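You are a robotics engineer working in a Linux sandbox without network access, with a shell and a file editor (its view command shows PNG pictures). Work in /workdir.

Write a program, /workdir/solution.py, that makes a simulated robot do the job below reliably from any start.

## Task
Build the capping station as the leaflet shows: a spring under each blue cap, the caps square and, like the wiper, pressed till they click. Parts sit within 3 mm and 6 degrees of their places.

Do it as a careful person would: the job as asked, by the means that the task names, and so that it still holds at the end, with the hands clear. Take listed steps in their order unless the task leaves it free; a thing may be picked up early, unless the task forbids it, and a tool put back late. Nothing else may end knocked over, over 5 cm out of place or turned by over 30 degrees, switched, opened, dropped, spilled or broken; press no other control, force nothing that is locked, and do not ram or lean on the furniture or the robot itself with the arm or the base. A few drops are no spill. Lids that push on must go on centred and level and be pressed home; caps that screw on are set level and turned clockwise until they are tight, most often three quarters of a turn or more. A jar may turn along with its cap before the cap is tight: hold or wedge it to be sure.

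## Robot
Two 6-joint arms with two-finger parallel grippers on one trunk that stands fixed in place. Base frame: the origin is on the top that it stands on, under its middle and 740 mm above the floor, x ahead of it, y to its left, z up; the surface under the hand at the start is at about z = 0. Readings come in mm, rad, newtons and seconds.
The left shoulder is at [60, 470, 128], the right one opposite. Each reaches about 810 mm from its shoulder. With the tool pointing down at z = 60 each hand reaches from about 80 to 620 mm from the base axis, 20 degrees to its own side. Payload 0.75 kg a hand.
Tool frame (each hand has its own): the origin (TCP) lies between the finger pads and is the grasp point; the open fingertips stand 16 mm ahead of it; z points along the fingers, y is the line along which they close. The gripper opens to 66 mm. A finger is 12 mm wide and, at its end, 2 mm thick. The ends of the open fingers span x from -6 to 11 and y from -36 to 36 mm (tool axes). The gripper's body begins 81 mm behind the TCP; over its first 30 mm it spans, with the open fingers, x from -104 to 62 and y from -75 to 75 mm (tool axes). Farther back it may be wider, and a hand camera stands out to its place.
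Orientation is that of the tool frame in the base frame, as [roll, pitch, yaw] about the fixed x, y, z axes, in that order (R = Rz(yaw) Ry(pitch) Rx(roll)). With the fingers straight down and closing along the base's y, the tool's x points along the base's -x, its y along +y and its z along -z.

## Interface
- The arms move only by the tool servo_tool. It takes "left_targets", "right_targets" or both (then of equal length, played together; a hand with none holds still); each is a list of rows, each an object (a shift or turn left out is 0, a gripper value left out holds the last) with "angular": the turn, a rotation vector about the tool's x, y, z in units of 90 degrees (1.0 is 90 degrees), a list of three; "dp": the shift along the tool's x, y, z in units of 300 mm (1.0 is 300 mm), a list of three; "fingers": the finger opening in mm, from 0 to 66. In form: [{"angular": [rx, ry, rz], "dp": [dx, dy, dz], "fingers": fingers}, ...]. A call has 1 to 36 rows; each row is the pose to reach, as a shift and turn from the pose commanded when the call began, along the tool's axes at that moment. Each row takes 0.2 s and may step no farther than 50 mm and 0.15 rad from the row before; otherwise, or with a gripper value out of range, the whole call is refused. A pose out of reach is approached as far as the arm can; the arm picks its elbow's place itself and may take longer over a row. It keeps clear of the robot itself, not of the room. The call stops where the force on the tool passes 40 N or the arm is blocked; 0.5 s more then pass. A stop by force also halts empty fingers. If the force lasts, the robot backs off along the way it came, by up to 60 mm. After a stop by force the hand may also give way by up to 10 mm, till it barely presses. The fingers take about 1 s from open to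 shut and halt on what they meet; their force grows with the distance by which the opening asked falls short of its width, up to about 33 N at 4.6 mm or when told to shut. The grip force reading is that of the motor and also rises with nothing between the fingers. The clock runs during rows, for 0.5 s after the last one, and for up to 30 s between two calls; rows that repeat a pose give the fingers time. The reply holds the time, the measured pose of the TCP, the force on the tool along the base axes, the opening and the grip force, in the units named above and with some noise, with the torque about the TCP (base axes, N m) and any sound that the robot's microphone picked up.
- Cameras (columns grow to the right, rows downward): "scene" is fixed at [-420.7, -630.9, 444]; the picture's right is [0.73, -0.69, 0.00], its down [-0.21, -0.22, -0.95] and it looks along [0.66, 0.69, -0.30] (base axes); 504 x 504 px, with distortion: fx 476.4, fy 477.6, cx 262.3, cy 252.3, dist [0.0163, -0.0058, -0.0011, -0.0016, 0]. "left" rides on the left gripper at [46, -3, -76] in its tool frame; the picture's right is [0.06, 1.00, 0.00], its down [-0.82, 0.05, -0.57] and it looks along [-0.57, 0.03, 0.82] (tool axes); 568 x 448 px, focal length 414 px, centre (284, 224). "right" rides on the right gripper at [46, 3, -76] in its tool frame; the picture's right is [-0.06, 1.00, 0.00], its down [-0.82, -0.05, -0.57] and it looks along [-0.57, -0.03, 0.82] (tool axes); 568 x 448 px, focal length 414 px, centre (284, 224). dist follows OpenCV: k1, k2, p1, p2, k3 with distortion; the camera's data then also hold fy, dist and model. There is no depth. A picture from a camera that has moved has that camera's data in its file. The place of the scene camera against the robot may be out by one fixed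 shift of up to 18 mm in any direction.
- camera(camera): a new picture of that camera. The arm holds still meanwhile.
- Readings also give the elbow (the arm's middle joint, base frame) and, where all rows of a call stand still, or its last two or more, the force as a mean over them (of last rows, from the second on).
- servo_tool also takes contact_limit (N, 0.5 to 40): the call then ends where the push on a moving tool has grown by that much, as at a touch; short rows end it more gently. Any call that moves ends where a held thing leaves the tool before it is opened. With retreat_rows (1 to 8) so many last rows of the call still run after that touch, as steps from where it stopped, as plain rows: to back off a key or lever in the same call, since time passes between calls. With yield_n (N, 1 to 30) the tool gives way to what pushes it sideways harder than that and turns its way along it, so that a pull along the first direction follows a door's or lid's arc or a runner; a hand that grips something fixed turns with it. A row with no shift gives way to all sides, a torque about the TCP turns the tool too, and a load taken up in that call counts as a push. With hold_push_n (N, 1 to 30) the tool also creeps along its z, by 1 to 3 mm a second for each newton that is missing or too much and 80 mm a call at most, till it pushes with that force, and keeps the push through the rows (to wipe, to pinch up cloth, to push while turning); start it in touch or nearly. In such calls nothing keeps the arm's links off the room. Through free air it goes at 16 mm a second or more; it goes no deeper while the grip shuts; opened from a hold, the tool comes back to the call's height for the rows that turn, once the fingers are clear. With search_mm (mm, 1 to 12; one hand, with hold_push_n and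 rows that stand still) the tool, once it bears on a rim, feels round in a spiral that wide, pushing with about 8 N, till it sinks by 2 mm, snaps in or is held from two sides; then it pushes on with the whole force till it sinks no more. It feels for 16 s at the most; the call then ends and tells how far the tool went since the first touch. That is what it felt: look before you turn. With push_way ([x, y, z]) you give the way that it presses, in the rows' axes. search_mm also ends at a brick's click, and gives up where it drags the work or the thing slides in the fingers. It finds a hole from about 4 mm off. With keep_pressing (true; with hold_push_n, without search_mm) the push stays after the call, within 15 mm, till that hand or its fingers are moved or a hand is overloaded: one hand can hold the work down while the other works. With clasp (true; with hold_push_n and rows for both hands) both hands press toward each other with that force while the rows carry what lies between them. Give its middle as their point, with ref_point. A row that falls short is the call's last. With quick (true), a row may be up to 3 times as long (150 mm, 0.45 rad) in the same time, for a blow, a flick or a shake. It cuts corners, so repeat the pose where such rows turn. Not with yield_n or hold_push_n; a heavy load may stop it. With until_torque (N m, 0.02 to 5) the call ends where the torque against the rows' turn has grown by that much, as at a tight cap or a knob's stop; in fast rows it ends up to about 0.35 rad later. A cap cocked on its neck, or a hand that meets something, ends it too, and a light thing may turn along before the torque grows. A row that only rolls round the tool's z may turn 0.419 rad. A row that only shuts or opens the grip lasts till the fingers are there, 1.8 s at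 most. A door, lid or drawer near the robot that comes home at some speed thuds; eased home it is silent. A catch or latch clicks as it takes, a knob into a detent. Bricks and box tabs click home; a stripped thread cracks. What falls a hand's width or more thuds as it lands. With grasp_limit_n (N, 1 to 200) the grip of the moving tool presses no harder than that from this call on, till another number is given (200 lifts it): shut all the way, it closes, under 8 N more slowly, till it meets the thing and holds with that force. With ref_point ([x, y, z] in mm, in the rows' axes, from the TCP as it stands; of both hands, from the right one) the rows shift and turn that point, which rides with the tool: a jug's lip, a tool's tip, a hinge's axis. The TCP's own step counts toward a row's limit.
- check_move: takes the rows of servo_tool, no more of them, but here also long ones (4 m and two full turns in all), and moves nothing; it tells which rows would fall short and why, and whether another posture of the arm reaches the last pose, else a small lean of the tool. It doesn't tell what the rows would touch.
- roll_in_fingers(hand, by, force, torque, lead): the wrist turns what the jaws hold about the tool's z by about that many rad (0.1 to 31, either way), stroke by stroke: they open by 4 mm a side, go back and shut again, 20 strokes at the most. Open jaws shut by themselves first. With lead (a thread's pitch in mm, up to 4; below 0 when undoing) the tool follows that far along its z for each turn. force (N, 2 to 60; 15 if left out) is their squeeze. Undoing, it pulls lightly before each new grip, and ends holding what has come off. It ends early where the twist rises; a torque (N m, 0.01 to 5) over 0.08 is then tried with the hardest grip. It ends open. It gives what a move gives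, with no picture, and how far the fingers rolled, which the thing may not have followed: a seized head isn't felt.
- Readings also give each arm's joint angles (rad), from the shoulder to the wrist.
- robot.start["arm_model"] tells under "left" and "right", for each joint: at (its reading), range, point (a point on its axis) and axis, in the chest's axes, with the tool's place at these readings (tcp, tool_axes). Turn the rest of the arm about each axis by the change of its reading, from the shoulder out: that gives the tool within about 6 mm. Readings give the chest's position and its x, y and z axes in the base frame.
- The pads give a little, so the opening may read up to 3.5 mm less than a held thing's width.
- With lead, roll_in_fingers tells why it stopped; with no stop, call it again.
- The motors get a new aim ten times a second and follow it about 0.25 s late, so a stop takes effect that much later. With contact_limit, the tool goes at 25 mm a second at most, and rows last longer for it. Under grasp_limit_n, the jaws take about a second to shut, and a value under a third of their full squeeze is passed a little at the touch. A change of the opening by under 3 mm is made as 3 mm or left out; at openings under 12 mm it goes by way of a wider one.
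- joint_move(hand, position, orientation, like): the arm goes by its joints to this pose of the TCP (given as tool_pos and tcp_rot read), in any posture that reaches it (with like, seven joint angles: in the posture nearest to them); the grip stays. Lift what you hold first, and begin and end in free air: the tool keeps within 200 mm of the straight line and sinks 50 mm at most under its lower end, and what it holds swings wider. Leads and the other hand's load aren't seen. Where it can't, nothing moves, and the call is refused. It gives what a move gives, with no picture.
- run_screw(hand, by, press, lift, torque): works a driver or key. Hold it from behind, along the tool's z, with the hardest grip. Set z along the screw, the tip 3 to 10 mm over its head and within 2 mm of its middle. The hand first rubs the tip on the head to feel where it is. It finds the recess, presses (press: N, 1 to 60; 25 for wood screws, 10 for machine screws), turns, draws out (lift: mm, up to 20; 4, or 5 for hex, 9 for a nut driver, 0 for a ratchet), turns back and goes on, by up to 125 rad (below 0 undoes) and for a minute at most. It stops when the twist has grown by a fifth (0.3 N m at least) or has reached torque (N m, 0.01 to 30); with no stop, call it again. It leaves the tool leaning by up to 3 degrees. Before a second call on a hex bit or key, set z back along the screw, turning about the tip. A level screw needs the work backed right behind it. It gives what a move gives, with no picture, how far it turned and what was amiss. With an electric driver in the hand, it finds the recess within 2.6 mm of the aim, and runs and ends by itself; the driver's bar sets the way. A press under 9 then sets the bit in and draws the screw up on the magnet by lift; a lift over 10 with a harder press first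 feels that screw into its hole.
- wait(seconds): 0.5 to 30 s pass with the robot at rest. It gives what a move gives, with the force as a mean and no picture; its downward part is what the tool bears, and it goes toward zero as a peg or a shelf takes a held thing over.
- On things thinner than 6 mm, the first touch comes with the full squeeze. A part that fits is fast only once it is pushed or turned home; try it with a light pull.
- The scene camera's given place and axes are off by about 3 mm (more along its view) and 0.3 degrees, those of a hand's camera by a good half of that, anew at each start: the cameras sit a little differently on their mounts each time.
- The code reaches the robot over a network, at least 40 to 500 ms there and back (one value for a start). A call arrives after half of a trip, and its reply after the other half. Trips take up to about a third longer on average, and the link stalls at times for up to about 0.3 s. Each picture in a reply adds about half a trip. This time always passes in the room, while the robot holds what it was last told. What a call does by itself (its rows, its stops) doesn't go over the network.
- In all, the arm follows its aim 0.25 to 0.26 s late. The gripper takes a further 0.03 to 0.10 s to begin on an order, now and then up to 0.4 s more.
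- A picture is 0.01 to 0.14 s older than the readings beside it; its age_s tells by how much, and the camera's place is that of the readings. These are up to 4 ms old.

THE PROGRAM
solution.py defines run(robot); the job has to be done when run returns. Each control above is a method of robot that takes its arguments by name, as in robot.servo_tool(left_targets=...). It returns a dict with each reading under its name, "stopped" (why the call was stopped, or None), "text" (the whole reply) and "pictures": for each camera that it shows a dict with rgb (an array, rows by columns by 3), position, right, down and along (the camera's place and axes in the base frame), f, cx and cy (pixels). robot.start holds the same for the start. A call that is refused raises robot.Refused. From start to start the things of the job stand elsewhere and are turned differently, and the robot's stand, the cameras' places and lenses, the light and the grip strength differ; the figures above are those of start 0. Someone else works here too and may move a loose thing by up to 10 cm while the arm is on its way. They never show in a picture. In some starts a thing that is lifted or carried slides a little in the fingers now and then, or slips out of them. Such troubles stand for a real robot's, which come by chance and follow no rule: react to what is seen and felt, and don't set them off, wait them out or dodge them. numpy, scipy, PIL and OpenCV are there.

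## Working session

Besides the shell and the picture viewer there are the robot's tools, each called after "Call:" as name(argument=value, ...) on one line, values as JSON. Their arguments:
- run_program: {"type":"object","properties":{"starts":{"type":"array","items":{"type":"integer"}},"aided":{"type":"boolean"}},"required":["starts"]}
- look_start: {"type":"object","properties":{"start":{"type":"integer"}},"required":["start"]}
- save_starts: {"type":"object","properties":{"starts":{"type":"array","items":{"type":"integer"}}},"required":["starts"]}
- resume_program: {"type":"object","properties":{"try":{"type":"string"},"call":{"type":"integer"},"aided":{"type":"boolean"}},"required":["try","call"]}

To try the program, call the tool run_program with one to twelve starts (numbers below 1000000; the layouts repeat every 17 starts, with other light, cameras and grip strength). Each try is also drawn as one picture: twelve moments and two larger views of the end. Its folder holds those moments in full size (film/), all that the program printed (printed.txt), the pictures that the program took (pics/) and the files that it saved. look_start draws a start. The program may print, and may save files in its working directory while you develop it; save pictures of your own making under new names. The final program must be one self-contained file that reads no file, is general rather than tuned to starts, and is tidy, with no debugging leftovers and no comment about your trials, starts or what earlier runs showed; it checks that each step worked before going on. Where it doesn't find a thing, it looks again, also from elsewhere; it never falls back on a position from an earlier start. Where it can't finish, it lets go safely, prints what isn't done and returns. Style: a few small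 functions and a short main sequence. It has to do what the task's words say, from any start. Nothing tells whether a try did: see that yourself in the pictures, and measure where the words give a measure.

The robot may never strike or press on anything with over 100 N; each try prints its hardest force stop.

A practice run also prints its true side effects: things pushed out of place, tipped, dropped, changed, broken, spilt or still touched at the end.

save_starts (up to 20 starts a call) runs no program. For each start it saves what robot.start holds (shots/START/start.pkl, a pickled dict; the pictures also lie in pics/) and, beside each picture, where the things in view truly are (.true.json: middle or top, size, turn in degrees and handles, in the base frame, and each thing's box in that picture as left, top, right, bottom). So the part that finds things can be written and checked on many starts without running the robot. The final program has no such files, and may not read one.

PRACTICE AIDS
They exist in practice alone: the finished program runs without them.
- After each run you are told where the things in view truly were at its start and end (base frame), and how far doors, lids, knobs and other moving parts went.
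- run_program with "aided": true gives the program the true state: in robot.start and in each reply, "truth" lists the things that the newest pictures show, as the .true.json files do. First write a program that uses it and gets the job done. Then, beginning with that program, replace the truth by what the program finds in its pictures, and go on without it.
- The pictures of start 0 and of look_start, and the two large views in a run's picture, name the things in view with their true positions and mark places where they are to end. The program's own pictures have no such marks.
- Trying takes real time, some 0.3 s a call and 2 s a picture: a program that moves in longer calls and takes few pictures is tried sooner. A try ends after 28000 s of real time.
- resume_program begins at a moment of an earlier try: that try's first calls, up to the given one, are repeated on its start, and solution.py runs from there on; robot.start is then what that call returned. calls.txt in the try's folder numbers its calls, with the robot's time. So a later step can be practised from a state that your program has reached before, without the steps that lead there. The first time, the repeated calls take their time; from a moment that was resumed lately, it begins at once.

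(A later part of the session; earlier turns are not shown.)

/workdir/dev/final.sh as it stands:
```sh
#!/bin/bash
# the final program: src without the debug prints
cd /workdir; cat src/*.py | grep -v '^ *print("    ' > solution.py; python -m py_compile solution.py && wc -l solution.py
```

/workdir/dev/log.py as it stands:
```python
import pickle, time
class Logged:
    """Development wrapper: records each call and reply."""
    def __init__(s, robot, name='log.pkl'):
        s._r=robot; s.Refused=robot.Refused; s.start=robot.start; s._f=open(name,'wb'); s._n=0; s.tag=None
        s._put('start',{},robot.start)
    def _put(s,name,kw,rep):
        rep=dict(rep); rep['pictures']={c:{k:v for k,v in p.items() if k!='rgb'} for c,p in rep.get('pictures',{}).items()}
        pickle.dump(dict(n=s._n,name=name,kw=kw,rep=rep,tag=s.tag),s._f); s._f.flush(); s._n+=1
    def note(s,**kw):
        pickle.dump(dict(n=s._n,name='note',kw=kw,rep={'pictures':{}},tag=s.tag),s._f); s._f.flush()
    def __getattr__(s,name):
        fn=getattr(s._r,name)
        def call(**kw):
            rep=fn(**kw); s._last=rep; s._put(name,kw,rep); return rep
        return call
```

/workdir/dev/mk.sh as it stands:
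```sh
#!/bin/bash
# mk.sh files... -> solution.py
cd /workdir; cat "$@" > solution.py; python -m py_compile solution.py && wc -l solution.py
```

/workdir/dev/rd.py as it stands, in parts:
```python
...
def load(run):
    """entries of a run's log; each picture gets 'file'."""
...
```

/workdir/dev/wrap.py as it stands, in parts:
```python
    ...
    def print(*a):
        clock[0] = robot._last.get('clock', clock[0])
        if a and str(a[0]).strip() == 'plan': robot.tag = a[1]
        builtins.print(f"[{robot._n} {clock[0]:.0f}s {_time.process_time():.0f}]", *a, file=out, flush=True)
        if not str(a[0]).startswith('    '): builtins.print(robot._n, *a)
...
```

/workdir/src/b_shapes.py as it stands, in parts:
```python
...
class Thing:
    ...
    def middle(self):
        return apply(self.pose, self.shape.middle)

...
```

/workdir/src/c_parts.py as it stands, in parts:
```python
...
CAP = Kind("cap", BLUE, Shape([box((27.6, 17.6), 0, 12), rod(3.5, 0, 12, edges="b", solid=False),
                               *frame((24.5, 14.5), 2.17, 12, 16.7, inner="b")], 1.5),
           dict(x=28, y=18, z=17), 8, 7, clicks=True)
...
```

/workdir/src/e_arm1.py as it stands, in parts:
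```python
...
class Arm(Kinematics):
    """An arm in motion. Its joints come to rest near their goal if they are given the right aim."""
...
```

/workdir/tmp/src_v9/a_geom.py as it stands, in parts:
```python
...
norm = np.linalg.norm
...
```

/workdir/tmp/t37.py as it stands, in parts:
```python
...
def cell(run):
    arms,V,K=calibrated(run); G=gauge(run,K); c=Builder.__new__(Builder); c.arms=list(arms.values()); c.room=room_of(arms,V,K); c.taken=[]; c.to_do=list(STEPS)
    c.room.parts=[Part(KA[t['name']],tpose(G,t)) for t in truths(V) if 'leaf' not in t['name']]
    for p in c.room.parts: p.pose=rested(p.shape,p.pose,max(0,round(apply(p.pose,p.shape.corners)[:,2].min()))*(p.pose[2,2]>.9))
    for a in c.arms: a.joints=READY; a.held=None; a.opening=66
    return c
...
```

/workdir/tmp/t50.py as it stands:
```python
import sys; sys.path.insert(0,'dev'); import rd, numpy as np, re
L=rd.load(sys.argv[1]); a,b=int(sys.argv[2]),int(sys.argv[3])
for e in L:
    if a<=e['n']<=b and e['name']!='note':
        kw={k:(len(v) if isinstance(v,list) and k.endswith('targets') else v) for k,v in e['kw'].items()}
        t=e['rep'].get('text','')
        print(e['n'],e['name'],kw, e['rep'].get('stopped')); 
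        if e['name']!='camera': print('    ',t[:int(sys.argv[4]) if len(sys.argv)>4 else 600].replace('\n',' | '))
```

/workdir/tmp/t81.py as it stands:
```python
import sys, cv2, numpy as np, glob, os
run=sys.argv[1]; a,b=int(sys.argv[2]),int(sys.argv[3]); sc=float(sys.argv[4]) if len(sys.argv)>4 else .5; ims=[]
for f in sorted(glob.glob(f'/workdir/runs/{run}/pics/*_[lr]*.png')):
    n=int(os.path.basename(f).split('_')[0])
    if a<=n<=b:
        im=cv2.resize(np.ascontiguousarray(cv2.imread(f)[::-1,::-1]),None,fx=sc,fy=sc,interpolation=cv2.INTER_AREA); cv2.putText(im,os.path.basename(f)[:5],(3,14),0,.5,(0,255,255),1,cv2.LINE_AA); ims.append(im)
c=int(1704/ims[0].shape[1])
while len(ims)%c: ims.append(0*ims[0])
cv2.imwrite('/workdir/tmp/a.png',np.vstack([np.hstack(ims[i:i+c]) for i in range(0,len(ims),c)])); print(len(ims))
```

View /workdir/tmp/a.png

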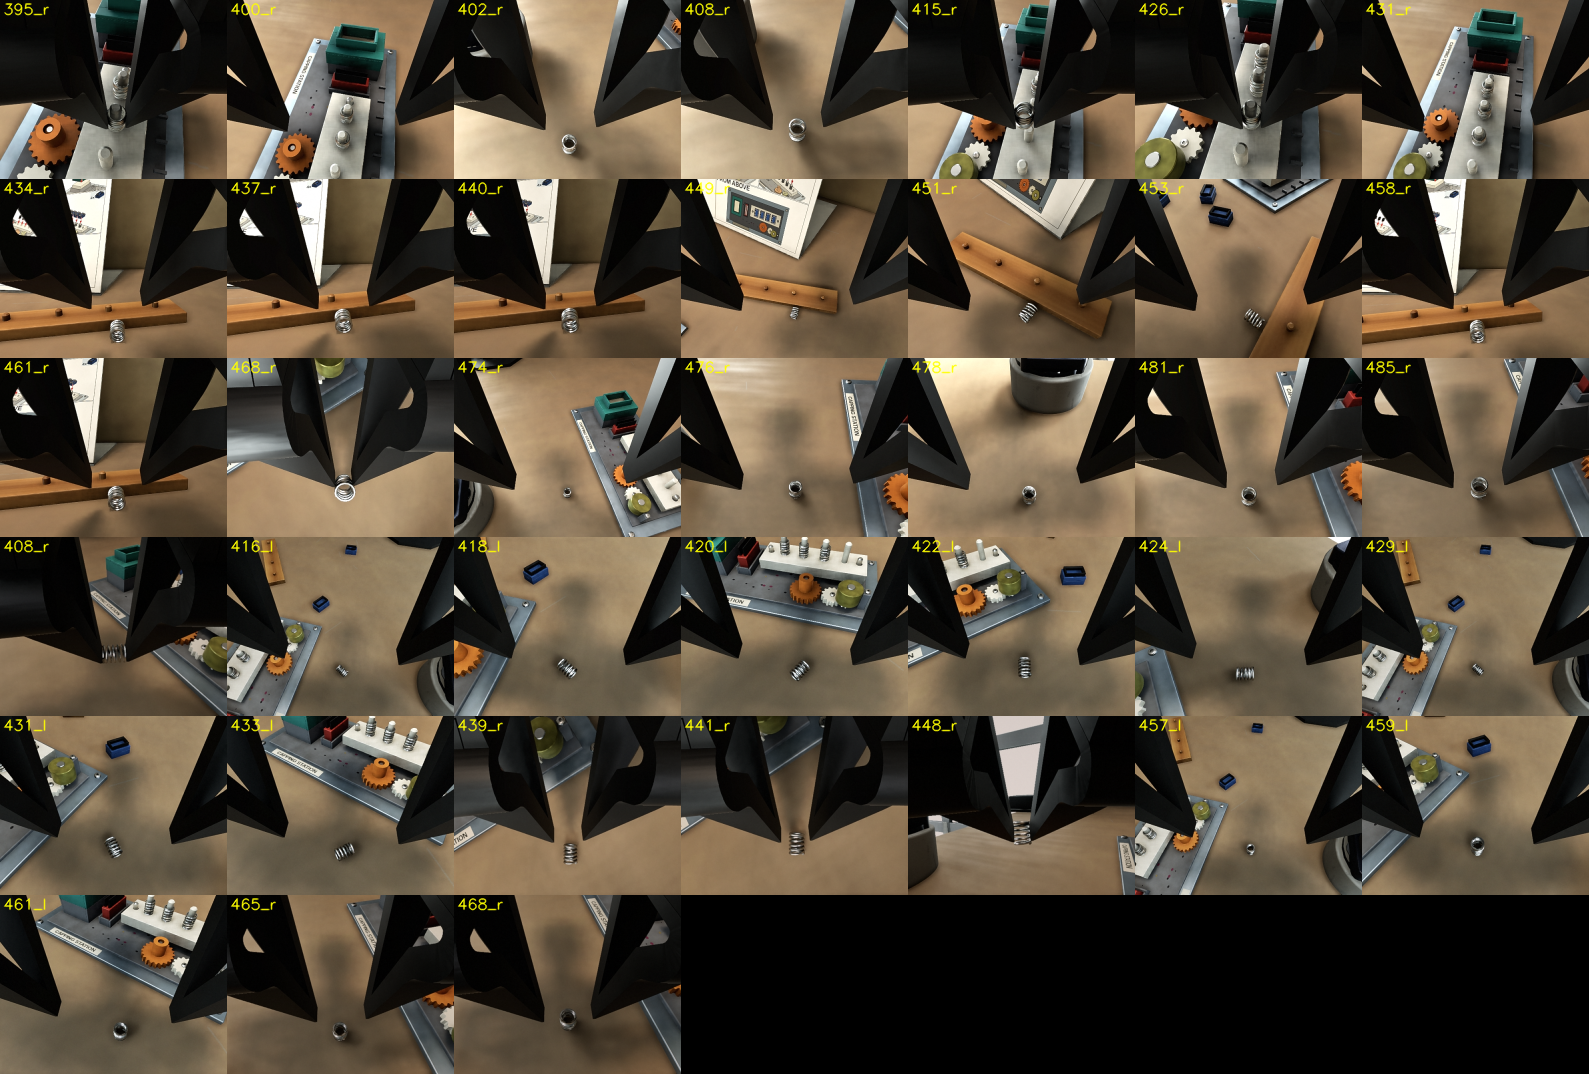

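```bash
cd /workdir; cat > dev/hide.py <<'E'


_identify, _hidden = identify, []
def identify(hint, views, room):
    """development: the first cap that is found is overlooked, for good or till the caps' turn"""
    part = _identify(hint, views, room)
    if part and part.kind is CAP:
        if not _hidden:
            _hidden.append(part.middle); print("hidden", part.middle, "for good" if part.middle[0] < 300 else "till later")
        if norm(part.middle - _hidden[0]) < 12 and (_hidden[0][0] < 300 or len(Arm.cell.to_do) > 4):
            return None
    return part
E
dev/mk.sh src/*.py dev/log.py dev/wrap.py dev/hide.py
```

```text
1675 solution.py
```

Call:
run_program(starts=[516,522,526], aided=true)

```text
start 516: the program ran to its end; ended at 2185 s after 804 calls; force stops 0; side effects: none; picture: runs/034_start516/film.png
truly, at the start (base frame, mm): lift gear middle [415.0, -86.0, 11.0], turned 157.0 degrees; waste ink pad middle [413.0, 62.0, 17.0], turned 133.0 degrees; spittoon funnel middle [93.0, 62.0, 15.0], turned -34.0 degrees; cap sled middle [377.0, 270.0, 17.0], turned 70.0 degrees; cap spring middle [487.0, -206.0, 8.0], turned 29.0 degrees; cap spring middle [199.0, 7.0, 6.0], turned 95.0 degrees; cap spring middle [217.0, -137.0, 14.0], turned 33.0 degrees; cap spring middle [395.0, -170.0, 8.0], turned 11.0 degrees; nozzle wiper middle [286.0, 185.0, 16.0], turned -40.0 degrees; nozzle cap middle [225.0, -261.0, 9.0], turned -62.0 degrees; nozzle cap middle [279.0, -306.0, 9.0], turned 101.0 degrees; nozzle cap middle [140.0, -325.0, 9.0], turned 132.0 degrees; peg strip middle [375.0, -305.0, 8.0], turned -90.0 degrees; station leaflet middle [624.0, 22.0, 133.0], turned -91.0 degrees
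truly, at the end (base frame, mm): lift gear middle [249.0, -69.0, 21.0], turned 176.0 degrees; waste ink pad middle [285.0, 57.0, 27.0], turned 90.0 degrees; spittoon funnel middle [284.0, 57.0, 45.0], turned -90.0 degrees; cap sled middle [289.0, -69.0, 36.0], turned 90.0 degrees; cap spring middle [288.0, -58.0, 39.0], turned 2.0 degrees; cap spring middle [288.0, -106.0, 39.0], turned -90.0 degrees; cap spring middle [288.0, -82.0, 39.0], turned -95.0 degrees; cap spring middle [288.0, -34.0, 39.0], turned 54.0 degrees; nozzle wiper middle [285.0, 13.0, 26.0], turned -90.0 degrees; nozzle cap middle [225.0, -261.0, 9.0], turned -62.0 degrees; nozzle cap middle [289.0, -33.0, 55.0], turned 90.0 degrees; nozzle cap middle [289.0, -57.0, 55.0], turned -90.0 degrees; nozzle cap middle [289.0, -81.0, 55.0], turned 90.0 degrees; peg strip middle [375.0, -305.0, 8.0], turned -90.0 degrees
96 hidden [ 227.78 -262.87    8.35] for good
486 Trying again: the fingers missed the spring
801 Not finished: a cap was not found. Still to be fitted: cap

start 522: the program ran to its end; ended at 1667 s after 614 calls; force stops 0; side effects: none; picture: runs/034_start522/film.png
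truly, at the start (base frame, mm): lift gear middle [302.0, -234.0, 11.0], turned -107.0 degrees; waste ink pad middle [128.0, 286.0, 17.0], turned -131.0 degrees; spittoon funnel middle [81.0, 178.0, 15.0], turned 120.0 degrees; cap sled middle [435.0, 149.0, 17.0], turned 88.0 degrees; cap spring middle [245.0, -158.0, 8.0], turned 114.0 degrees; cap spring middle [278.0, -75.0, 8.0], turned -167.0 degrees; cap spring middle [368.0, -396.0, 8.0], turned 32.0 degrees; cap spring middle [421.0, -33.0, 8.0], turned 158.0 degrees; nozzle wiper middle [458.0, 273.0, 16.0], turned -75.0 degrees; nozzle cap middle [448.0, -96.0, 9.0], turned 49.0 degrees; nozzle cap middle [250.0, -116.0, 9.0], turned -26.0 degrees; nozzle cap middle [377.0, 114.0, 9.0], turned 161.0 degrees; nozzle cap middle [366.0, -86.0, 9.0], turned 80.0 degrees; peg strip middle [375.0, -205.0, 8.0], turned -90.0 degrees; station leaflet middle [601.0, 70.0, 133.0], turned -91.0 degrees
truly, at the end (base frame, mm): lift gear middle [249.0, 31.0, 21.0], turned -84.0 degrees; waste ink pad middle [285.0, 156.0, 27.0], turned -90.0 degrees; spittoon funnel middle [285.0, 156.0, 45.0], turned -90.0 degrees; cap sled middle [289.0, 31.0, 36.0], turned 90.0 degrees; nozzle wiper middle [285.0, 113.0, 26.0], turned -90.0 degrees; nozzle cap middle [289.0, 67.0, 55.0], turned 90.0 degrees; nozzle cap middle [289.0, 19.0, 55.0], turned -90.0 degrees; nozzle cap middle [289.0, -5.0, 55.0], turned 90.0 degrees; nozzle cap middle [289.0, 43.0, 55.0], turned -90.0 degrees; peg strip middle [375.0, -205.0, 8.0], turned -90.0 degrees
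93 hidden [378.05 110.06   8.35] till later
610 All parts are in their places.

start 526: the program ran to its end; ended at 1783 s after 639 calls; force stops 0; side effects: none; picture: runs/034_start526/film.png
truly, at the start (base frame, mm): lift gear middle [242.0, -193.0, 11.0], turned -92.0 degrees; waste ink pad middle [433.0, 419.0, 17.0], turned 140.0 degrees; spittoon funnel middle [160.0, 300.0, 15.0], turned -45.0 degrees; cap sled middle [347.0, 307.0, 17.0], turned 89.0 degrees; cap spring middle [277.0, -44.0, 14.0], turned 108.0 degrees; cap spring middle [420.0, -188.0, 8.0], turned -99.0 degrees; cap spring middle [371.0, -35.0, 8.0], turned 173.0 degrees; nozzle cap middle [428.0, -233.0, 9.0], turned -30.0 degrees; nozzle cap middle [455.0, -19.0, 9.0], turned 164.0 degrees; nozzle cap middle [398.0, 49.0, 9.0], turned -54.0 degrees; nozzle cap middle [509.0, -343.0, 9.0], turned 4.0 degrees; station leaflet middle [597.0, 54.0, 133.0], turned -91.0 degrees; peg strip middle [375.0, -205.0, 8.0], turned -90.0 degrees
truly, at the end (base frame, mm): lift gear middle [249.0, 31.0, 21.0], turned -79.0 degrees; spittoon funnel middle [285.0, 158.0, 45.0], turned 90.0 degrees; cap sled middle [289.0, 31.0, 36.0], turned 90.0 degrees; cap spring middle [288.0, -4.0, 39.0], turned 37.0 degrees; nozzle wiper middle [285.0, 113.0, 26.0], turned -90.0 degrees; nozzle cap middle [289.0, 43.0, 55.0], turned -90.0 degrees; nozzle cap middle [289.0, 19.0, 55.0], turned -90.0 degrees; nozzle cap middle [289.0, -5.0, 55.0], turned -90.0 degrees; nozzle cap middle [289.0, 67.0, 55.0], turned 90.0 degrees; peg strip middle [375.0, -205.0, 8.0], turned -90.0 degrees
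93 hidden [396.9   46.65   8.35] till later
636 All parts are in their places.
```

```bash
cd /workdir; dev/final.sh; cmp solution.py final_v2.py && echo same; awk -F'[[ ]' '$2>=470 && $2<=512' runs/034_start516/debug.txt | grep -v settle | cut -c1-170; export OMP_NUM_THREADS=1; python tmp/t50.py 034_start516 478 486 | cut -c1-220
```

```text
1601 solution.py
same
[472 1274s 104]     check 0.81 [-0.25 -0.65  0.23 -0.69 -1.25  0.01]
[472 1274s 105]     plan spring True right [ 219.94 -138.32    0.  ] 12 30 5.4 0
[474 1274s 105]     see spring 0.89 [-1.23 -1.62 -0.05  0.02  0.01 -0.55]
[476 1291s 106]     see spring 0.67 [ 2.07  2.71  0.02 -0.03 -0.03 -0.91]
[479 1297s 106]     see spring 0.77 [-2.19 -2.7  -0.08  0.02  0.01 -0.24]
[483 1311s 106]     at grasp [-1.36  4.37  0.38 -0.65 -0.9  -0.33] opening 18.0
[486 1317s 106] Trying again: the fingers missed the spring
[495 1317s 109]     inspected spring 0.85 [ 221.19 -137.71   13.  ] [ 0. -0.  1.] 2
[495 1317s 109]     found True at [ 222.48 -138.45   10.  ]
[495 1317s 110]     plan spring True right [ 221.19 -137.71    5.3 ] 12 30 2.4 0
[497 1317s 110]     see spring 0.76 [-0.63 -0.32 -0.13 -0.01 -0.02  0.38]
[499 1343s 110]     see spring 0.76 [ 0.32  0.55 -0.35  0.02 -0.01  0.25]
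[502 1350s 111]     at grasp [ 0.14 -0.06  0.79 -0.04 -0.14 -0.23] opening 10.7
[506 1350s 111]     station 0.79 [-0.01 -0.27  0.34  0.07 -0.25 -0.09]
[510 1373s 111]     down 18.5 [-0.7  -0.12 18.38] 0.7 False
[511 1375s 111]     down 14.0 [-0.64 -0.18 14.36] 1.5 False
[512 1377s 111]     down 9.5 [-0.54 -0.09 10.05] 1.7 False
478 camera {'camera': 'right'} None
479 servo_tool {'right_targets': 10} None
     clock: 1300.8 | left_tool_pos: [362.1, 472.5, 262.4] | left_tcp_rot: [3.142, 0.016, -3.135] | left_wrist_force: [0.2, -0.9, -0.2] | left_moment: [-0.01, 0.01, 0.02] | left_opening: 66.1 | left_finger_force: 0.1 | le
480 servo_tool {'right_targets': 11, 'contact_limit': 15} None
     clock: 1303.7 | left_tool_pos: [362.1, 472.5, 262.4] | left_tcp_rot: [3.142, 0.016, -3.135] | left_wrist_force: [0.2, -0.1, 0.1] | left_moment: [0.05, 0.02, -0.04] | left_opening: 66.1 | left_finger_force: 0.1 | lef
481 servo_tool {'right_targets': 3} None
     clock: 1305.0 | left_tool_pos: [362.1, 472.5, 262.4] | left_tcp_rot: [3.142, 0.016, -3.133] | left_wrist_force: [0.7, 0.0, -0.4] | left_moment: [0.0, 0.02, 0.01] | left_opening: 66.1 | left_finger_force: 0.1 | left_
482 servo_tool {'right_targets': 1, 'grasp_limit_n': 200} None
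     clock: 1310.8 | left_tool_pos: [362.1, 472.5, 262.4] | left_tcp_rot: [3.142, 0.016, -3.133] | left_wrist_force: [-0.6, -0.6, 1.0] | left_mean force: [-0.03, -0.04, 0.12] | left_moment: [-0.01, 0.0, 0.01] | left_open
483 servo_tool {'right_targets': 3} None
     clock: 1312.1 | left_tool_pos: [362.1, 472.5, 262.4] | left_tcp_rot: [3.142, 0.016, -3.133] | left_wrist_force: [-0.2, -1.1, 0.5] | left_moment: [0.0, 0.01, 0.01] | left_opening: 66.1 | left_finger_force: 0.1 | left
484 servo_tool {'right_targets': 1, 'grasp_limit_n': 200} None
     clock: 1313.5 | left_tool_pos: [362.1, 472.5, 262.4] | left_tcp_rot: [3.142, 0.016, -3.133] | left_wrist_force: [1.6, 0.2, 1.0] | left_mean force: [0.31, -0.04, 0.34] | left_moment: [-0.01, 0.0, 0.01] | left_opening
485 servo_tool {'right_targets': 15} None
     clock: 1317.2 | left_tool_pos: [362.1, 472.5, 262.4] | left_tcp_rot: [3.142, 0.016, -3.133] | left_wrist_force: [0.5, 0.1, 0.1] | left_moment: [0.02, -0.03, -0.02] | left_opening: 66.1 | left_finger_force: 0.0 | lef
486 servo_tool {'left_targets': 3} None
     clock: 1318.5 | left_tool_pos: [361.5, 472.6, 263.6] | left_tcp_rot: [-3.141, 0.012, -3.135] | left_wrist_force: [-2.1, 0.8, -1.9] | left_moment: [-0.04, -0.07, 0.04] | left_opening: 66.1 | left_finger_force: 0.0 | 
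```

```bash
cd /workdir; cmp solution.py final_v2.py
```

```text
(no output)
```

Call:
run_program(starts=[530,531,532,533,534,535,536,537,538,541], aided=false)

```text
start 530: the program ran to its end; ended at 1274 s after 448 calls; force stops 0; side effects: none; picture: runs/035_start530/film.png
truly, at the start (base frame, mm): lift gear middle [106.0, -61.0, 11.0], turned -157.0 degrees; waste ink pad middle [28.0, 198.0, 17.0], turned -146.0 degrees; spittoon funnel middle [37.0, 99.0, 15.0], turned 123.0 degrees; cap sled middle [442.0, 358.0, 17.0], turned 97.0 degrees; cap spring middle [353.0, -102.0, 8.0], turned -159.0 degrees; cap spring middle [369.0, -16.0, 8.0], turned 97.0 degrees; cap spring middle [327.0, 110.0, 8.0], turned 93.0 degrees; nozzle wiper middle [202.0, 232.0, 16.0], turned 7.0 degrees; nozzle cap middle [142.0, -119.0, 9.0], turned -173.0 degrees; nozzle cap middle [389.0, -279.0, 9.0], turned 14.0 degrees; nozzle cap middle [337.0, 27.0, 9.0], turned 97.0 degrees; nozzle cap middle [231.0, -151.0, 9.0], turned 93.0 degrees; station leaflet middle [554.0, -16.0, 133.0], turned -85.0 degrees; peg strip middle [325.0, -255.0, 8.0], turned -90.0 degrees
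truly, at the end (base frame, mm): lift gear middle [199.0, -19.0, 21.0], turned -151.0 degrees; spittoon funnel middle [234.0, 107.0, 45.0], turned 90.0 degrees; cap sled middle [239.0, -19.0, 36.0], turned 90.0 degrees; cap spring middle [239.0, -55.0, 39.0], turned 124.0 degrees; cap spring middle [239.0, -31.0, 39.0], turned 57.0 degrees; nozzle wiper middle [235.0, 63.0, 26.0], turned -90.0 degrees; nozzle cap middle [239.0, -55.0, 55.0], turned -90.0 degrees; nozzle cap middle [239.0, 17.0, 55.0], turned 90.0 degrees; nozzle cap middle [239.0, -7.0, 55.0], turned 90.0 degrees; nozzle cap middle [239.0, -31.0, 55.0], turned 90.0 degrees; peg strip middle [325.0, -255.0, 8.0], turned -90.0 degrees
All parts are in their places.

start 531: the program ran to its end; ended at 1330 s after 491 calls; force stops 0; side effects: none; picture: runs/035_start531/film.png
truly, at the start (base frame, mm): lift gear middle [265.0, -149.0, 11.0], turned -72.0 degrees; waste ink pad middle [440.0, 111.0, 17.0], turned 161.0 degrees; cap sled middle [429.0, 315.0, 17.0], turned -144.0 degrees; cap spring middle [481.0, -70.0, 8.0], turned -162.0 degrees; cap spring middle [205.0, -131.0, 8.0], turned 93.0 degrees; cap spring middle [291.0, -280.0, 8.0], turned 11.0 degrees; cap spring middle [482.0, -185.0, 8.0], turned 165.0 degrees; nozzle wiper middle [363.0, 206.0, 16.0], turned -61.0 degrees; nozzle cap middle [50.0, -75.0, 9.0], turned -90.0 degrees; nozzle cap middle [441.0, -260.0, 9.0], turned 151.0 degrees; nozzle cap middle [355.0, -427.0, 9.0], turned 40.0 degrees; nozzle cap middle [318.0, -335.0, 9.0], turned -18.0 degrees; station leaflet middle [615.0, 0.0, 133.0], turned -92.0 degrees; peg strip middle [375.0, -255.0, 8.0], turned -90.0 degrees
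truly, at the end (base frame, mm): lift gear middle [249.0, -19.0, 21.0], turned -57.0 degrees; spittoon funnel middle [285.0, 106.0, 45.0], turned -90.0 degrees; cap sled middle [289.0, -19.0, 36.0], turned 90.0 degrees; cap spring middle [289.0, -54.0, 39.0], turned -160.0 degrees; cap spring middle [289.0, -8.0, 39.0], turned -4.0 degrees; cap spring middle [289.0, 17.0, 39.0], turned 143.0 degrees; nozzle wiper middle [285.0, 63.0, 26.0], turned -90.0 degrees; nozzle cap middle [289.0, -55.0, 55.0], turned -90.0 degrees; nozzle cap middle [289.0, -31.0, 55.0], turned -90.0 degrees; nozzle cap middle [289.0, 17.0, 55.0], turned 90.0 degrees; nozzle cap middle [289.0, -7.0, 55.0], turned 90.0 degrees; peg strip middle [375.0, -255.0, 8.0], turned -90.0 degrees
All parts are in their places.

start 532: the program ran to its end; ended at 1258 s after 509 calls; force stops 0; side effects: none; picture: runs/035_start532/film.png
truly, at the start (base frame, mm): lift gear middle [190.0, -238.0, 11.0], turned 53.0 degrees; waste ink pad middle [254.0, 335.0, 17.0], turned 121.0 degrees; spittoon funnel middle [264.0, 508.0, 15.0], turned 169.0 degrees; cap sled middle [356.0, 406.0, 17.0], turned -92.0 degrees; cap spring middle [237.0, -89.0, 8.0], turned 58.0 degrees; cap spring middle [213.0, 91.0, 18.0], turned -144.0 degrees; cap spring middle [60.0, -244.0, 8.0], turned -124.0 degrees; cap spring middle [77.0, -349.0, 8.0], turned -162.0 degrees; nozzle wiper middle [317.0, 214.0, 16.0], turned -174.0 degrees; nozzle cap middle [282.0, 96.0, 9.0], turned 125.0 degrees; nozzle cap middle [413.0, -170.0, 9.0], turned 171.0 degrees; nozzle cap middle [351.0, -18.0, 9.0], turned -1.0 degrees; nozzle cap middle [414.0, -234.0, 9.0], turned 71.0 degrees; peg strip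 middle [275.0, -205.0, 8.0], turned -90.0 degrees; station leaflet middle [535.0, 147.0, 133.0], turned -90.0 degrees
truly, at the end (base frame, mm): lift gear middle [149.0, 31.0, 21.0], turned 76.0 degrees; waste ink pad middle [185.0, 157.0, 27.0], turned 90.0 degrees; spittoon funnel middle [185.0, 157.0, 45.0], turned 90.0 degrees; cap sled middle [189.0, 31.0, 36.0], turned -90.0 degrees; cap spring middle [189.0, 20.0, 39.0], turned 108.0 degrees; cap spring middle [189.0, 43.0, 39.0], turned -108.0 degrees; cap spring middle [189.0, -4.0, 39.0], turned 148.0 degrees; nozzle wiper middle [185.0, 113.0, 26.0], turned 90.0 degrees; nozzle cap middle [189.0, 67.0, 55.0], turned 90.0 degrees; nozzle cap middle [189.0, 19.0, 55.0], turned -90.0 degrees; nozzle cap middle [189.0, -5.0, 55.0], turned 91.0 degrees; nozzle cap middle [189.0, 43.0, 55.0], turned 90.0 degrees; peg strip middle [275.0, -205.0, 8.0], turned -90.0 degrees; station leaflet middle [535.0, 147.0, 133.0], turned -90.0 degrees
All parts are in their places.

start 533: the program ran to its end; ended at 1620 s after 580 calls; force stops 0; side effects: none; picture: runs/035_start533/film.png
truly, at the start (base frame, mm): lift gear middle [415.0, -86.0, 11.0], turned 157.0 degrees; waste ink pad middle [413.0, 62.0, 17.0], turned 133.0 degrees; spittoon funnel middle [93.0, 62.0, 15.0], turned -34.0 degrees; cap sled middle [377.0, 270.0, 17.0], turned 70.0 degrees; cap spring middle [487.0, -206.0, 8.0], turned 29.0 degrees; cap spring middle [199.0, 7.0, 6.0], turned 95.0 degrees; cap spring middle [395.0, -170.0, 8.0], turned 11.0 degrees; nozzle wiper middle [286.0, 185.0, 16.0], turned -40.0 degrees; nozzle cap middle [225.0, -261.0, 9.0], turned -62.0 degrees; nozzle cap middle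 [279.0, -306.0, 9.0], turned 101.0 degrees; nozzle cap middle [326.0, -386.0, 9.0], turned 116.0 degrees; nozzle cap middle [140.0, -325.0, 9.0], turned 132.0 degrees; peg strip middle [375.0, -305.0, 8.0], turned -90.0 degrees; station leaflet middle [624.0, 22.0, 133.0], turned -91.0 degrees
truly, at the end (base frame, mm): lift gear middle [249.0, -69.0, 21.0], turned 176.0 degrees; waste ink pad middle [285.0, 57.0, 27.0], turned 90.0 degrees; spittoon funnel middle [284.0, 58.0, 45.0], turned -90.0 degrees; cap sled middle [289.0, -70.0, 36.0], turned 90.0 degrees; cap spring middle [289.0, -106.0, 39.0], turned -114.0 degrees; nozzle wiper middle [285.0, 13.0, 26.0], turned -90.0 degrees; nozzle cap middle [289.0, -58.0, 55.0], turned -89.0 degrees; nozzle cap middle [289.0, -34.0, 55.0], turned 90.0 degrees; nozzle cap middle [289.0, -82.0, 55.0], turned 90.0 degrees; nozzle cap middle [289.0, -106.0, 55.0], turned -90.0 degrees; peg strip middle [375.0, -305.0, 8.0], turned -90.0 degrees
All parts are in their places.

start 534: the program ran to its end; ended at 1283 s after 499 calls; force stops 0; side effects: none; picture: runs/035_start534/film.png
truly, at the start (base frame, mm): lift gear middle [383.0, -100.0, 11.0], turned -87.0 degrees; waste ink pad middle [133.0, 317.0, 17.0], turned -163.0 degrees; spittoon funnel middle [79.0, 208.0, 15.0], turned -62.0 degrees; cap sled middle [503.0, 300.0, 17.0], turned -158.0 degrees; cap spring middle [207.0, 5.0, 8.0], turned -55.0 degrees; cap spring middle [353.0, -32.0, 8.0], turned 141.0 degrees; cap spring middle [310.0, -150.0, 8.0], turned -166.0 degrees; cap spring middle [171.0, -151.0, 8.0], turned -165.0 degrees; nozzle wiper middle [348.0, 303.0, 16.0], turned -47.0 degrees; nozzle cap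 middle [188.0, -194.0, 9.0], turned 125.0 degrees; nozzle cap middle [244.0, -347.0, 9.0], turned 87.0 degrees; nozzle cap middle [381.0, 92.0, 9.0], turned -12.0 degrees; nozzle cap middle [221.0, -287.0, 9.0], turned -154.0 degrees; peg strip middle [375.0, -255.0, 8.0], turned -90.0 degrees; station leaflet middle [540.0, -96.0, 133.0], turned -83.0 degrees
truly, at the end (base frame, mm): lift gear middle [249.0, -19.0, 21.0], turned -119.0 degrees; waste ink pad middle [285.0, 107.0, 27.0], turned -90.0 degrees; spittoon funnel middle [284.0, 107.0, 45.0], turned 90.0 degrees; cap sled middle [289.0, -20.0, 36.0], turned 90.0 degrees; cap spring middle [288.0, -56.0, 39.0], turned -65.0 degrees; cap spring middle [288.0, -31.0, 39.0], turned 84.0 degrees; cap spring middle [288.0, -7.0, 39.0], turned 175.0 degrees; nozzle wiper middle [285.0, 63.0, 26.0], turned -90.0 degrees; nozzle cap middle [289.0, -56.0, 55.0], turned 90.0 degrees; nozzle cap middle [289.0, -32.0, 55.0], turned -90.0 degrees; nozzle cap middle [289.0, 16.0, 55.0], turned 90.0 degrees; nozzle cap middle [289.0, -8.0, 55.0], turned -90.0 degrees; peg strip middle [375.0, -255.0, 8.0], turned -90.0 degrees; station leaflet middle [540.0, -96.0, 133.0], turned -83.0 degrees
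Trying again: the gear or something beside it has moved
All parts are in their places.

start 535: the program ran to its end; ended at 1423 s after 522 calls; force stops 0; side effects: none; picture: runs/035_start535/film.png
truly, at the start (base frame, mm): lift gear middle [146.0, -164.0, 11.0], turned 4.0 degrees; waste ink pad middle [409.0, 185.0, 17.0], turned -13.0 degrees; spittoon funnel middle [87.0, 167.0, 15.0], turned -118.0 degrees; cap sled middle [423.0, 32.0, 17.0], turned 51.0 degrees; cap spring middle [556.0, -325.0, 8.0], turned -9.0 degrees; cap spring middle [323.0, -306.0, 8.0], turned -13.0 degrees; cap spring middle [422.0, -138.0, 8.0], turned -102.0 degrees; cap spring middle [196.0, -386.0, 8.0], turned -77.0 degrees; nozzle wiper middle [422.0, 262.0, 16.0], turned -125.0 degrees; nozzle cap middle [335.0, -448.0, 9.0], turned -91.0 degrees; nozzle cap middle [283.0, -175.0, 9.0], turned -179.0 degrees; nozzle cap middle [467.0, -133.0, 9.0], turned 153.0 degrees; nozzle cap middle [90.0, -332.0, 9.0], turned -23.0 degrees; peg strip middle [375.0, -255.0, 8.0], turned -90.0 degrees
truly, at the end (base frame, mm): lift gear middle [249.0, -19.0, 21.0], turned 7.0 degrees; waste ink pad middle [285.0, 107.0, 27.0], turned 90.0 degrees; spittoon funnel middle [285.0, 106.0, 45.0], turned -90.0 degrees; cap sled middle [289.0, -19.0, 36.0], turned -90.0 degrees; nozzle wiper middle [285.0, 63.0, 26.0], turned 90.0 degrees; nozzle cap middle [289.0, -7.0, 55.0], turned -90.0 degrees; nozzle cap middle [289.0, 17.0, 55.0], turned -90.0 degrees; nozzle cap middle [289.0, -31.0, 55.0], turned 90.0 degrees; nozzle cap middle [289.0, -55.0, 55.0], turned -90.0 degrees; peg strip middle [375.0, -255.0, 8.0], turned -90.0 degrees
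All parts are in their places.

start 536: the program ran to its end; ended at 1388 s after 485 calls; force stops 0; side effects: none; picture: runs/035_start536/film.png
truly, at the start (base frame, mm): lift gear middle [410.0, -247.0, 11.0], turned 73.0 degrees; waste ink pad middle [371.0, 19.0, 17.0], turned -28.0 degrees; spittoon funnel middle [386.0, 118.0, 15.0], turned -107.0 degrees; cap sled middle [315.0, 404.0, 17.0], turned 60.0 degrees; cap spring middle [341.0, -162.0, 8.0], turned -66.0 degrees; cap spring middle [389.0, -55.0, 8.0], turned 69.0 degrees; cap spring middle [136.0, -97.0, 8.0], turned 99.0 degrees; nozzle wiper middle [294.0, 265.0, 16.0], turned -53.0 degrees; nozzle cap middle [187.0, -244.0, 9.0], turned -174.0 degrees; nozzle cap middle [250.0, -274.0, 9.0], turned -79.0 degrees; nozzle cap middle [148.0, -289.0, 9.0], turned 25.0 degrees; nozzle cap middle [436.0, -91.0, 9.0], turned -131.0 degrees; station leaflet middle [578.0, -53.0, 133.0], turned -92.0 degrees; peg strip middle [325.0, -305.0, 8.0], turned -90.0 degrees
truly, at the end (base frame, mm): lift gear middle [199.0, -69.0, 21.0], turned 99.0 degrees; waste ink pad middle [235.0, 57.0, 27.0], turned 90.0 degrees; spittoon funnel middle [235.0, 57.0, 45.0], turned -90.0 degrees; cap sled middle [239.0, -69.0, 36.0], turned 90.0 degrees; cap spring middle [239.0, -106.0, 39.0], turned -172.0 degrees; cap spring middle [239.0, -33.0, 39.0], turned -129.0 degrees; cap spring middle [239.0, -81.0, 39.0], turned 110.0 degrees; cap spring middle [239.0, -57.0, 39.0], turned 21.0 degrees; nozzle wiper middle [235.0, 13.0, 26.0], turned -90.0 degrees; nozzle cap middle [239.0, -81.0, 55.0], turned -90.0 degrees; nozzle cap middle [239.0, -57.0, 55.0], turned -90.0 degrees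; nozzle cap middle [239.0, -33.0, 55.0], turned 90.0 degrees; nozzle cap middle [239.0, -105.0, 55.0], turned -90.0 degrees; peg strip middle [325.0, -305.0, 8.0], turned -90.0 degrees
Trying again: the funnel or something beside it has moved
All parts are in their places.

start 537: the program ran to its end; ended at 1391 s after 525 calls; force stops 0; side effects: none; picture: runs/035_start537/film.png
truly, at the start (base frame, mm): lift gear middle [154.0, 7.0, 11.0], turned -141.0 degrees; waste ink pad middle [333.0, 298.0, 17.0], turned -82.0 degrees; spittoon funnel middle [107.0, 293.0, 15.0], turned 109.0 degrees; cap sled middle [423.0, 401.0, 17.0], turned 143.0 degrees; cap spring middle [387.0, 43.0, 8.0], turned 64.0 degrees; cap spring middle [273.0, -229.0, 8.0], turned 65.0 degrees; cap spring middle [401.0, -265.0, 6.0], turned -141.0 degrees; cap spring middle [99.0, -36.0, 8.0], turned -168.0 degrees; nozzle wiper middle [443.0, 34.0, 16.0], turned -172.0 degrees; nozzle cap middle [317.0, -381.0, 9.0], turned -83.0 degrees; nozzle cap middle [231.0, -101.0, 9.0], turned -29.0 degrees; nozzle cap middle [402.0, 131.0, 9.0], turned 75.0 degrees; nozzle cap middle [218.0, -297.0, 9.0], turned -85.0 degrees; peg strip middle [394.0, -209.0, 8.0], turned -55.0 degrees; station leaflet middle [603.0, 99.0, 133.0], turned -86.0 degrees
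truly, at the end (base frame, mm): lift gear middle [249.0, 31.0, 21.0], turned -152.0 degrees; spittoon funnel middle [284.0, 157.0, 45.0], turned -90.0 degrees; cap sled middle [289.0, 31.0, 36.0], turned 90.0 degrees; cap spring middle [289.0, 18.0, 39.0], turned -54.0 degrees; cap spring middle [289.0, -5.0, 39.0], turned -82.0 degrees; cap spring middle [288.0, 42.0, 39.0], turned 169.0 degrees; nozzle wiper middle [285.0, 113.0, 26.0], turned -90.0 degrees; nozzle cap middle [289.0, 19.0, 55.0], turned -90.0 degrees; nozzle cap middle [289.0, -5.0, 55.0], turned -90.0 degrees; nozzle cap middle [289.0, 67.0, 55.0], turned 90.0 degrees; nozzle cap middle [289.0, 43.0, 55.0], turned -90.0 degrees; peg strip middle [394.0, -209.0, 8.0], turned -55.0 degrees
All parts are in their places.

start 538: the program ran to its end; ended at 1590 s after 561 calls; force stops 0; side effects: none; picture: runs/035_start538/film.png
truly, at the start (base frame, mm): lift gear middle [192.0, -230.0, 11.0], turned -20.0 degrees; waste ink pad middle [212.0, 214.0, 17.0], turned 172.0 degrees; spittoon funnel middle [408.0, 426.0, 15.0], turned 13.0 degrees; cap sled middle [389.0, 262.0, 17.0], turned -85.0 degrees; cap spring middle [382.0, 42.0, 8.0], turned -17.0 degrees; cap spring middle [320.0, -163.0, 8.0], turned 40.0 degrees; cap spring middle [427.0, -404.0, 8.0], turned -175.0 degrees; cap spring middle [286.0, -41.0, 18.0], turned -131.0 degrees; nozzle wiper middle [200.0, 393.0, 16.0], turned 69.0 degrees; nozzle cap middle [203.0, -400.0, 9.0], turned -125.0 degrees; nozzle cap middle [288.0, -234.0, 9.0], turned -20.0 degrees; nozzle cap middle [271.0, -354.0, 9.0], turned -173.0 degrees; nozzle cap middle [246.0, -199.0, 9.0], turned -176.0 degrees; peg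 strip middle [375.0, -255.0, 8.0], turned -90.0 degrees
truly, at the end (base frame, mm): lift gear middle [249.0, -19.0, 21.0], turned -21.0 degrees; spittoon funnel middle [285.0, 107.0, 45.0], turned 90.0 degrees; cap sled middle [289.0, -19.0, 36.0], turned -90.0 degrees; cap spring middle [289.0, -55.0, 39.0], turned 111.0 degrees; cap spring middle [289.0, -7.0, 39.0], turned -84.0 degrees; cap spring middle [289.0, -31.0, 39.0], turned -44.0 degrees; cap spring middle [289.0, 17.0, 39.0], turned -84.0 degrees; nozzle wiper middle [285.0, 63.0, 26.0], turned 90.0 degrees; nozzle cap middle [289.0, -55.0, 55.0], turned 90.0 degrees; nozzle cap middle [289.0, -31.0, 55.0], turned 91.0 degrees; nozzle cap middle [289.0, 17.0, 55.0], turned -90.0 degrees; nozzle cap middle [289.0, -7.0, 55.0], turned -90.0 degrees; peg strip middle [375.0, -255.0, 8.0], turned -90.0 degrees
Trying again: the gear or something beside it has moved
All parts are in their places.

start 541: the program ran to its end; ended at 1325 s after 493 calls; force stops 0; side effects: none; picture: runs/035_start541/film.png
truly, at the start (base frame, mm): lift gear middle [126.0, -290.0, 11.0], turned 131.0 degrees; waste ink pad middle [390.0, 117.0, 17.0], turned 2.0 degrees; spittoon funnel middle [262.0, 226.0, 15.0], turned 167.0 degrees; cap sled middle [392.0, 322.0, 17.0], turned 161.0 degrees; cap spring middle [65.0, -125.0, 8.0], turned 173.0 degrees; cap spring middle [434.0, -223.0, 6.0], turned 101.0 degrees; cap spring middle [306.0, -56.0, 18.0], turned -145.0 degrees; cap spring middle [357.0, -300.0, 8.0], turned 14.0 degrees; nozzle wiper middle [184.0, 280.0, 16.0], turned -158.0 degrees; nozzle cap middle [248.0, -153.0, 9.0], turned 44.0 degrees; nozzle cap middle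 [414.0, -415.0, 9.0], turned 128.0 degrees; nozzle cap middle [207.0, -216.0, 9.0], turned -59.0 degrees; nozzle cap middle [303.0, -168.0, 9.0], turned -59.0 degrees; peg strip middle [453.0, -189.0, 8.0], turned -71.0 degrees; station leaflet middle [624.0, 29.0, 133.0], turned -90.0 degrees
truly, at the end (base frame, mm): lift gear middle [249.0, -19.0, 21.0], turned 128.0 degrees; spittoon funnel middle [285.0, 107.0, 45.0], turned -90.0 degrees; cap sled middle [289.0, -19.0, 36.0], turned 90.0 degrees; cap spring middle [289.0, -31.0, 39.0], turned -94.0 degrees; cap spring middle [288.0, -55.0, 39.0], turned -52.0 degrees; cap spring middle [289.0, 16.0, 39.0], turned -40.0 degrees; cap spring middle [289.0, -7.0, 39.0], turned -31.0 degrees; nozzle wiper middle [285.0, 63.0, 26.0], turned 90.0 degrees; nozzle cap middle [289.0, 17.0, 55.0], turned 90.0 degrees; nozzle cap middle [289.0, -31.0, 55.0], turned -90.0 degrees; nozzle cap middle [289.0, -7.0, 55.0], turned -90.0 degrees; nozzle cap middle [289.0, -55.0, 55.0], turned -90.0 degrees; peg strip middle [453.0, -189.0, 8.0], turned -71.0 degrees
All parts are in their places.
```

```bash
cd /workdir
cat > tmp/t83.py <<'E'
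import sys, cv2, numpy as np, glob, os, json
rows=[]
for run in sys.argv[1:]:
    calls=[l.split() for l in open(f'/workdir/runs/{run}/calls.txt')]
    cams=[i for i,c in enumerate(calls) if c[3]=='camera']
    fs=[f for f in sorted(glob.glob(f'/workdir/runs/{run}/pics/*_[lr]*.png'),key=lambda f:int(os.path.basename(f).split('_')[0])) if not os.path.basename(f).startswith('000')]
    assert len(fs)==len(cams),(len(fs),len(cams))
    J=[json.load(open(f[:-3]+'json')) for f in fs]
    def tcp(c): return np.array(c['position'])+np.array(c['along'])*100
    end=tcp(J[-1]); checks=[]
    for k,(i,f,c) in enumerate(zip(cams,fs,J)):
        t=[float(x[1]) for x in calls[i-4:i+1]]
        if all(x[3]=='servo_tool' for x in calls[i-4:i]) and t[3]-t[2]<2.6 and 2.5<t[2]-t[1]<6 and t[1]-t[0]<2.8 and abs(tcp(c)[0]-end[0])<75 and -40<tcp(c)[1]-end[1]<200 and c['position'][2]>140: checks.append(f)
    print(run,len(checks))
    for f in (checks[1],checks[-5],checks[-1]):
        im=cv2.resize(np.ascontiguousarray(cv2.imread(f)[::-1,::-1,]),None,fx=.5,fy=.5,interpolation=cv2.INTER_AREA); cv2.putText(im,run[-3:]+' '+os.path.basename(f)[:5],(3,14),0,.5,(0,255,255),1,cv2.LINE_AA); rows.append(im)
c=6
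while len(rows)%c: rows.append(0*rows[0])
cv2.imwrite('/workdir/tmp/a.png',np.vstack([np.hstack(rows[i:i+c]) for i in range(0,len(rows),c)]))
E
python tmp/t83.py $(ls -d runs/035_* | cut -c6-)
```

```text
035_start530 13
035_start531 13
035_start532 13
035_start533 13
035_start534 13Traceback (most recent call last):
  File "/workdir/tmp/t83.py", line 13, in <module>
    if all(x[3]=='servo_tool' for x in calls[i-4:i]) and t[3]-t[2]<2.6 and 2.5<t[2]-t[1]<6 and t[1]-t[0]<2.8 and abs(tcp(c)[0]-end[0])<75 and -40<tcp(c)[1]-end[1]<200 and c['position'][2]>140: checks.append(f)
                                                         ~^^^
IndexError: list index out of range
```

```bash
cd /workdir; sed -i "s/if all(x\[3\]=='servo_tool' for x in calls\[i-4:i\])/if i>=4 and all(x[3]=='servo_tool' for x in calls[i-4:i])/" tmp/t83.py; python tmp/t83.py $(ls -d runs/035_* | cut -c6-)
```

```text
035_start530 13
035_start531 13
035_start532 13
035_start533 13
035_start534 13
035_start535 13
035_start536 13
035_start537 13
035_start538 13
035_start541 13
```

View /workdir/tmp/a.png

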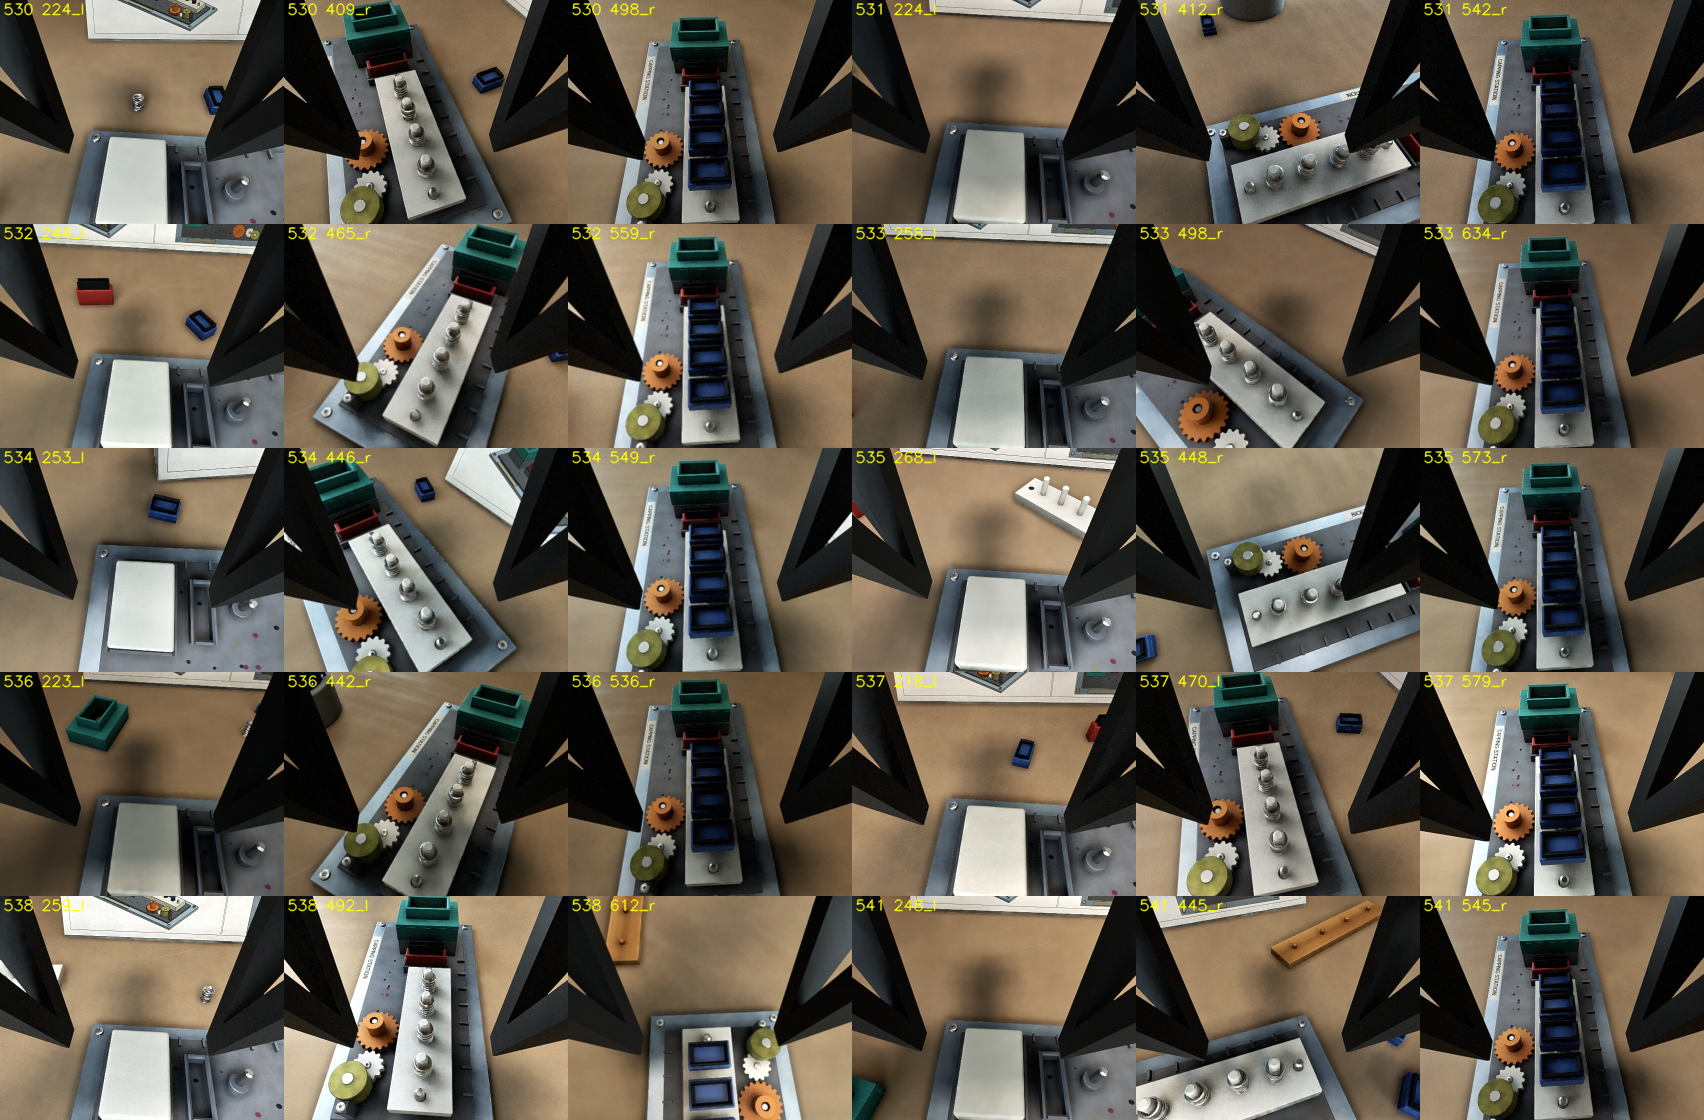

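```bash
cd /workdir; python tmp/t81.py 035_start535 365 430 0.4; cmp solution.py final_v2.py && cmp solution.py runs/035_start541/solution.py && echo "solution.py is the tested file"; grep -nE "open\(|pickle|truth|import |debug|start [0-9]" solution.py; tail -14 solution.py; grep -l "no click" runs/03[35]_*/printed.txt
```

```text
14
solution.py is the tested file
2:import collections
3:import contextlib
4:import functools
5:import itertools
7:import cv2
8:import numpy as np
9:from scipy.optimize import least_squares
10:from scipy.spatial.transform import Rotation


def run(robot):
    builder = Builder(robot)
    try:
        builder.persist(builder.get_ready)
        while builder.to_do:
            builder.persist(builder.advance)
        print("All parts are in their places.")
    except Stuck as reason:
        print(f"Not finished: {reason}. Still to be fitted:", ", ".join(kind.name for kind, _ in builder.to_do))
    finally:
        for arm in builder.arms:
            builder.withdraw(arm)
```

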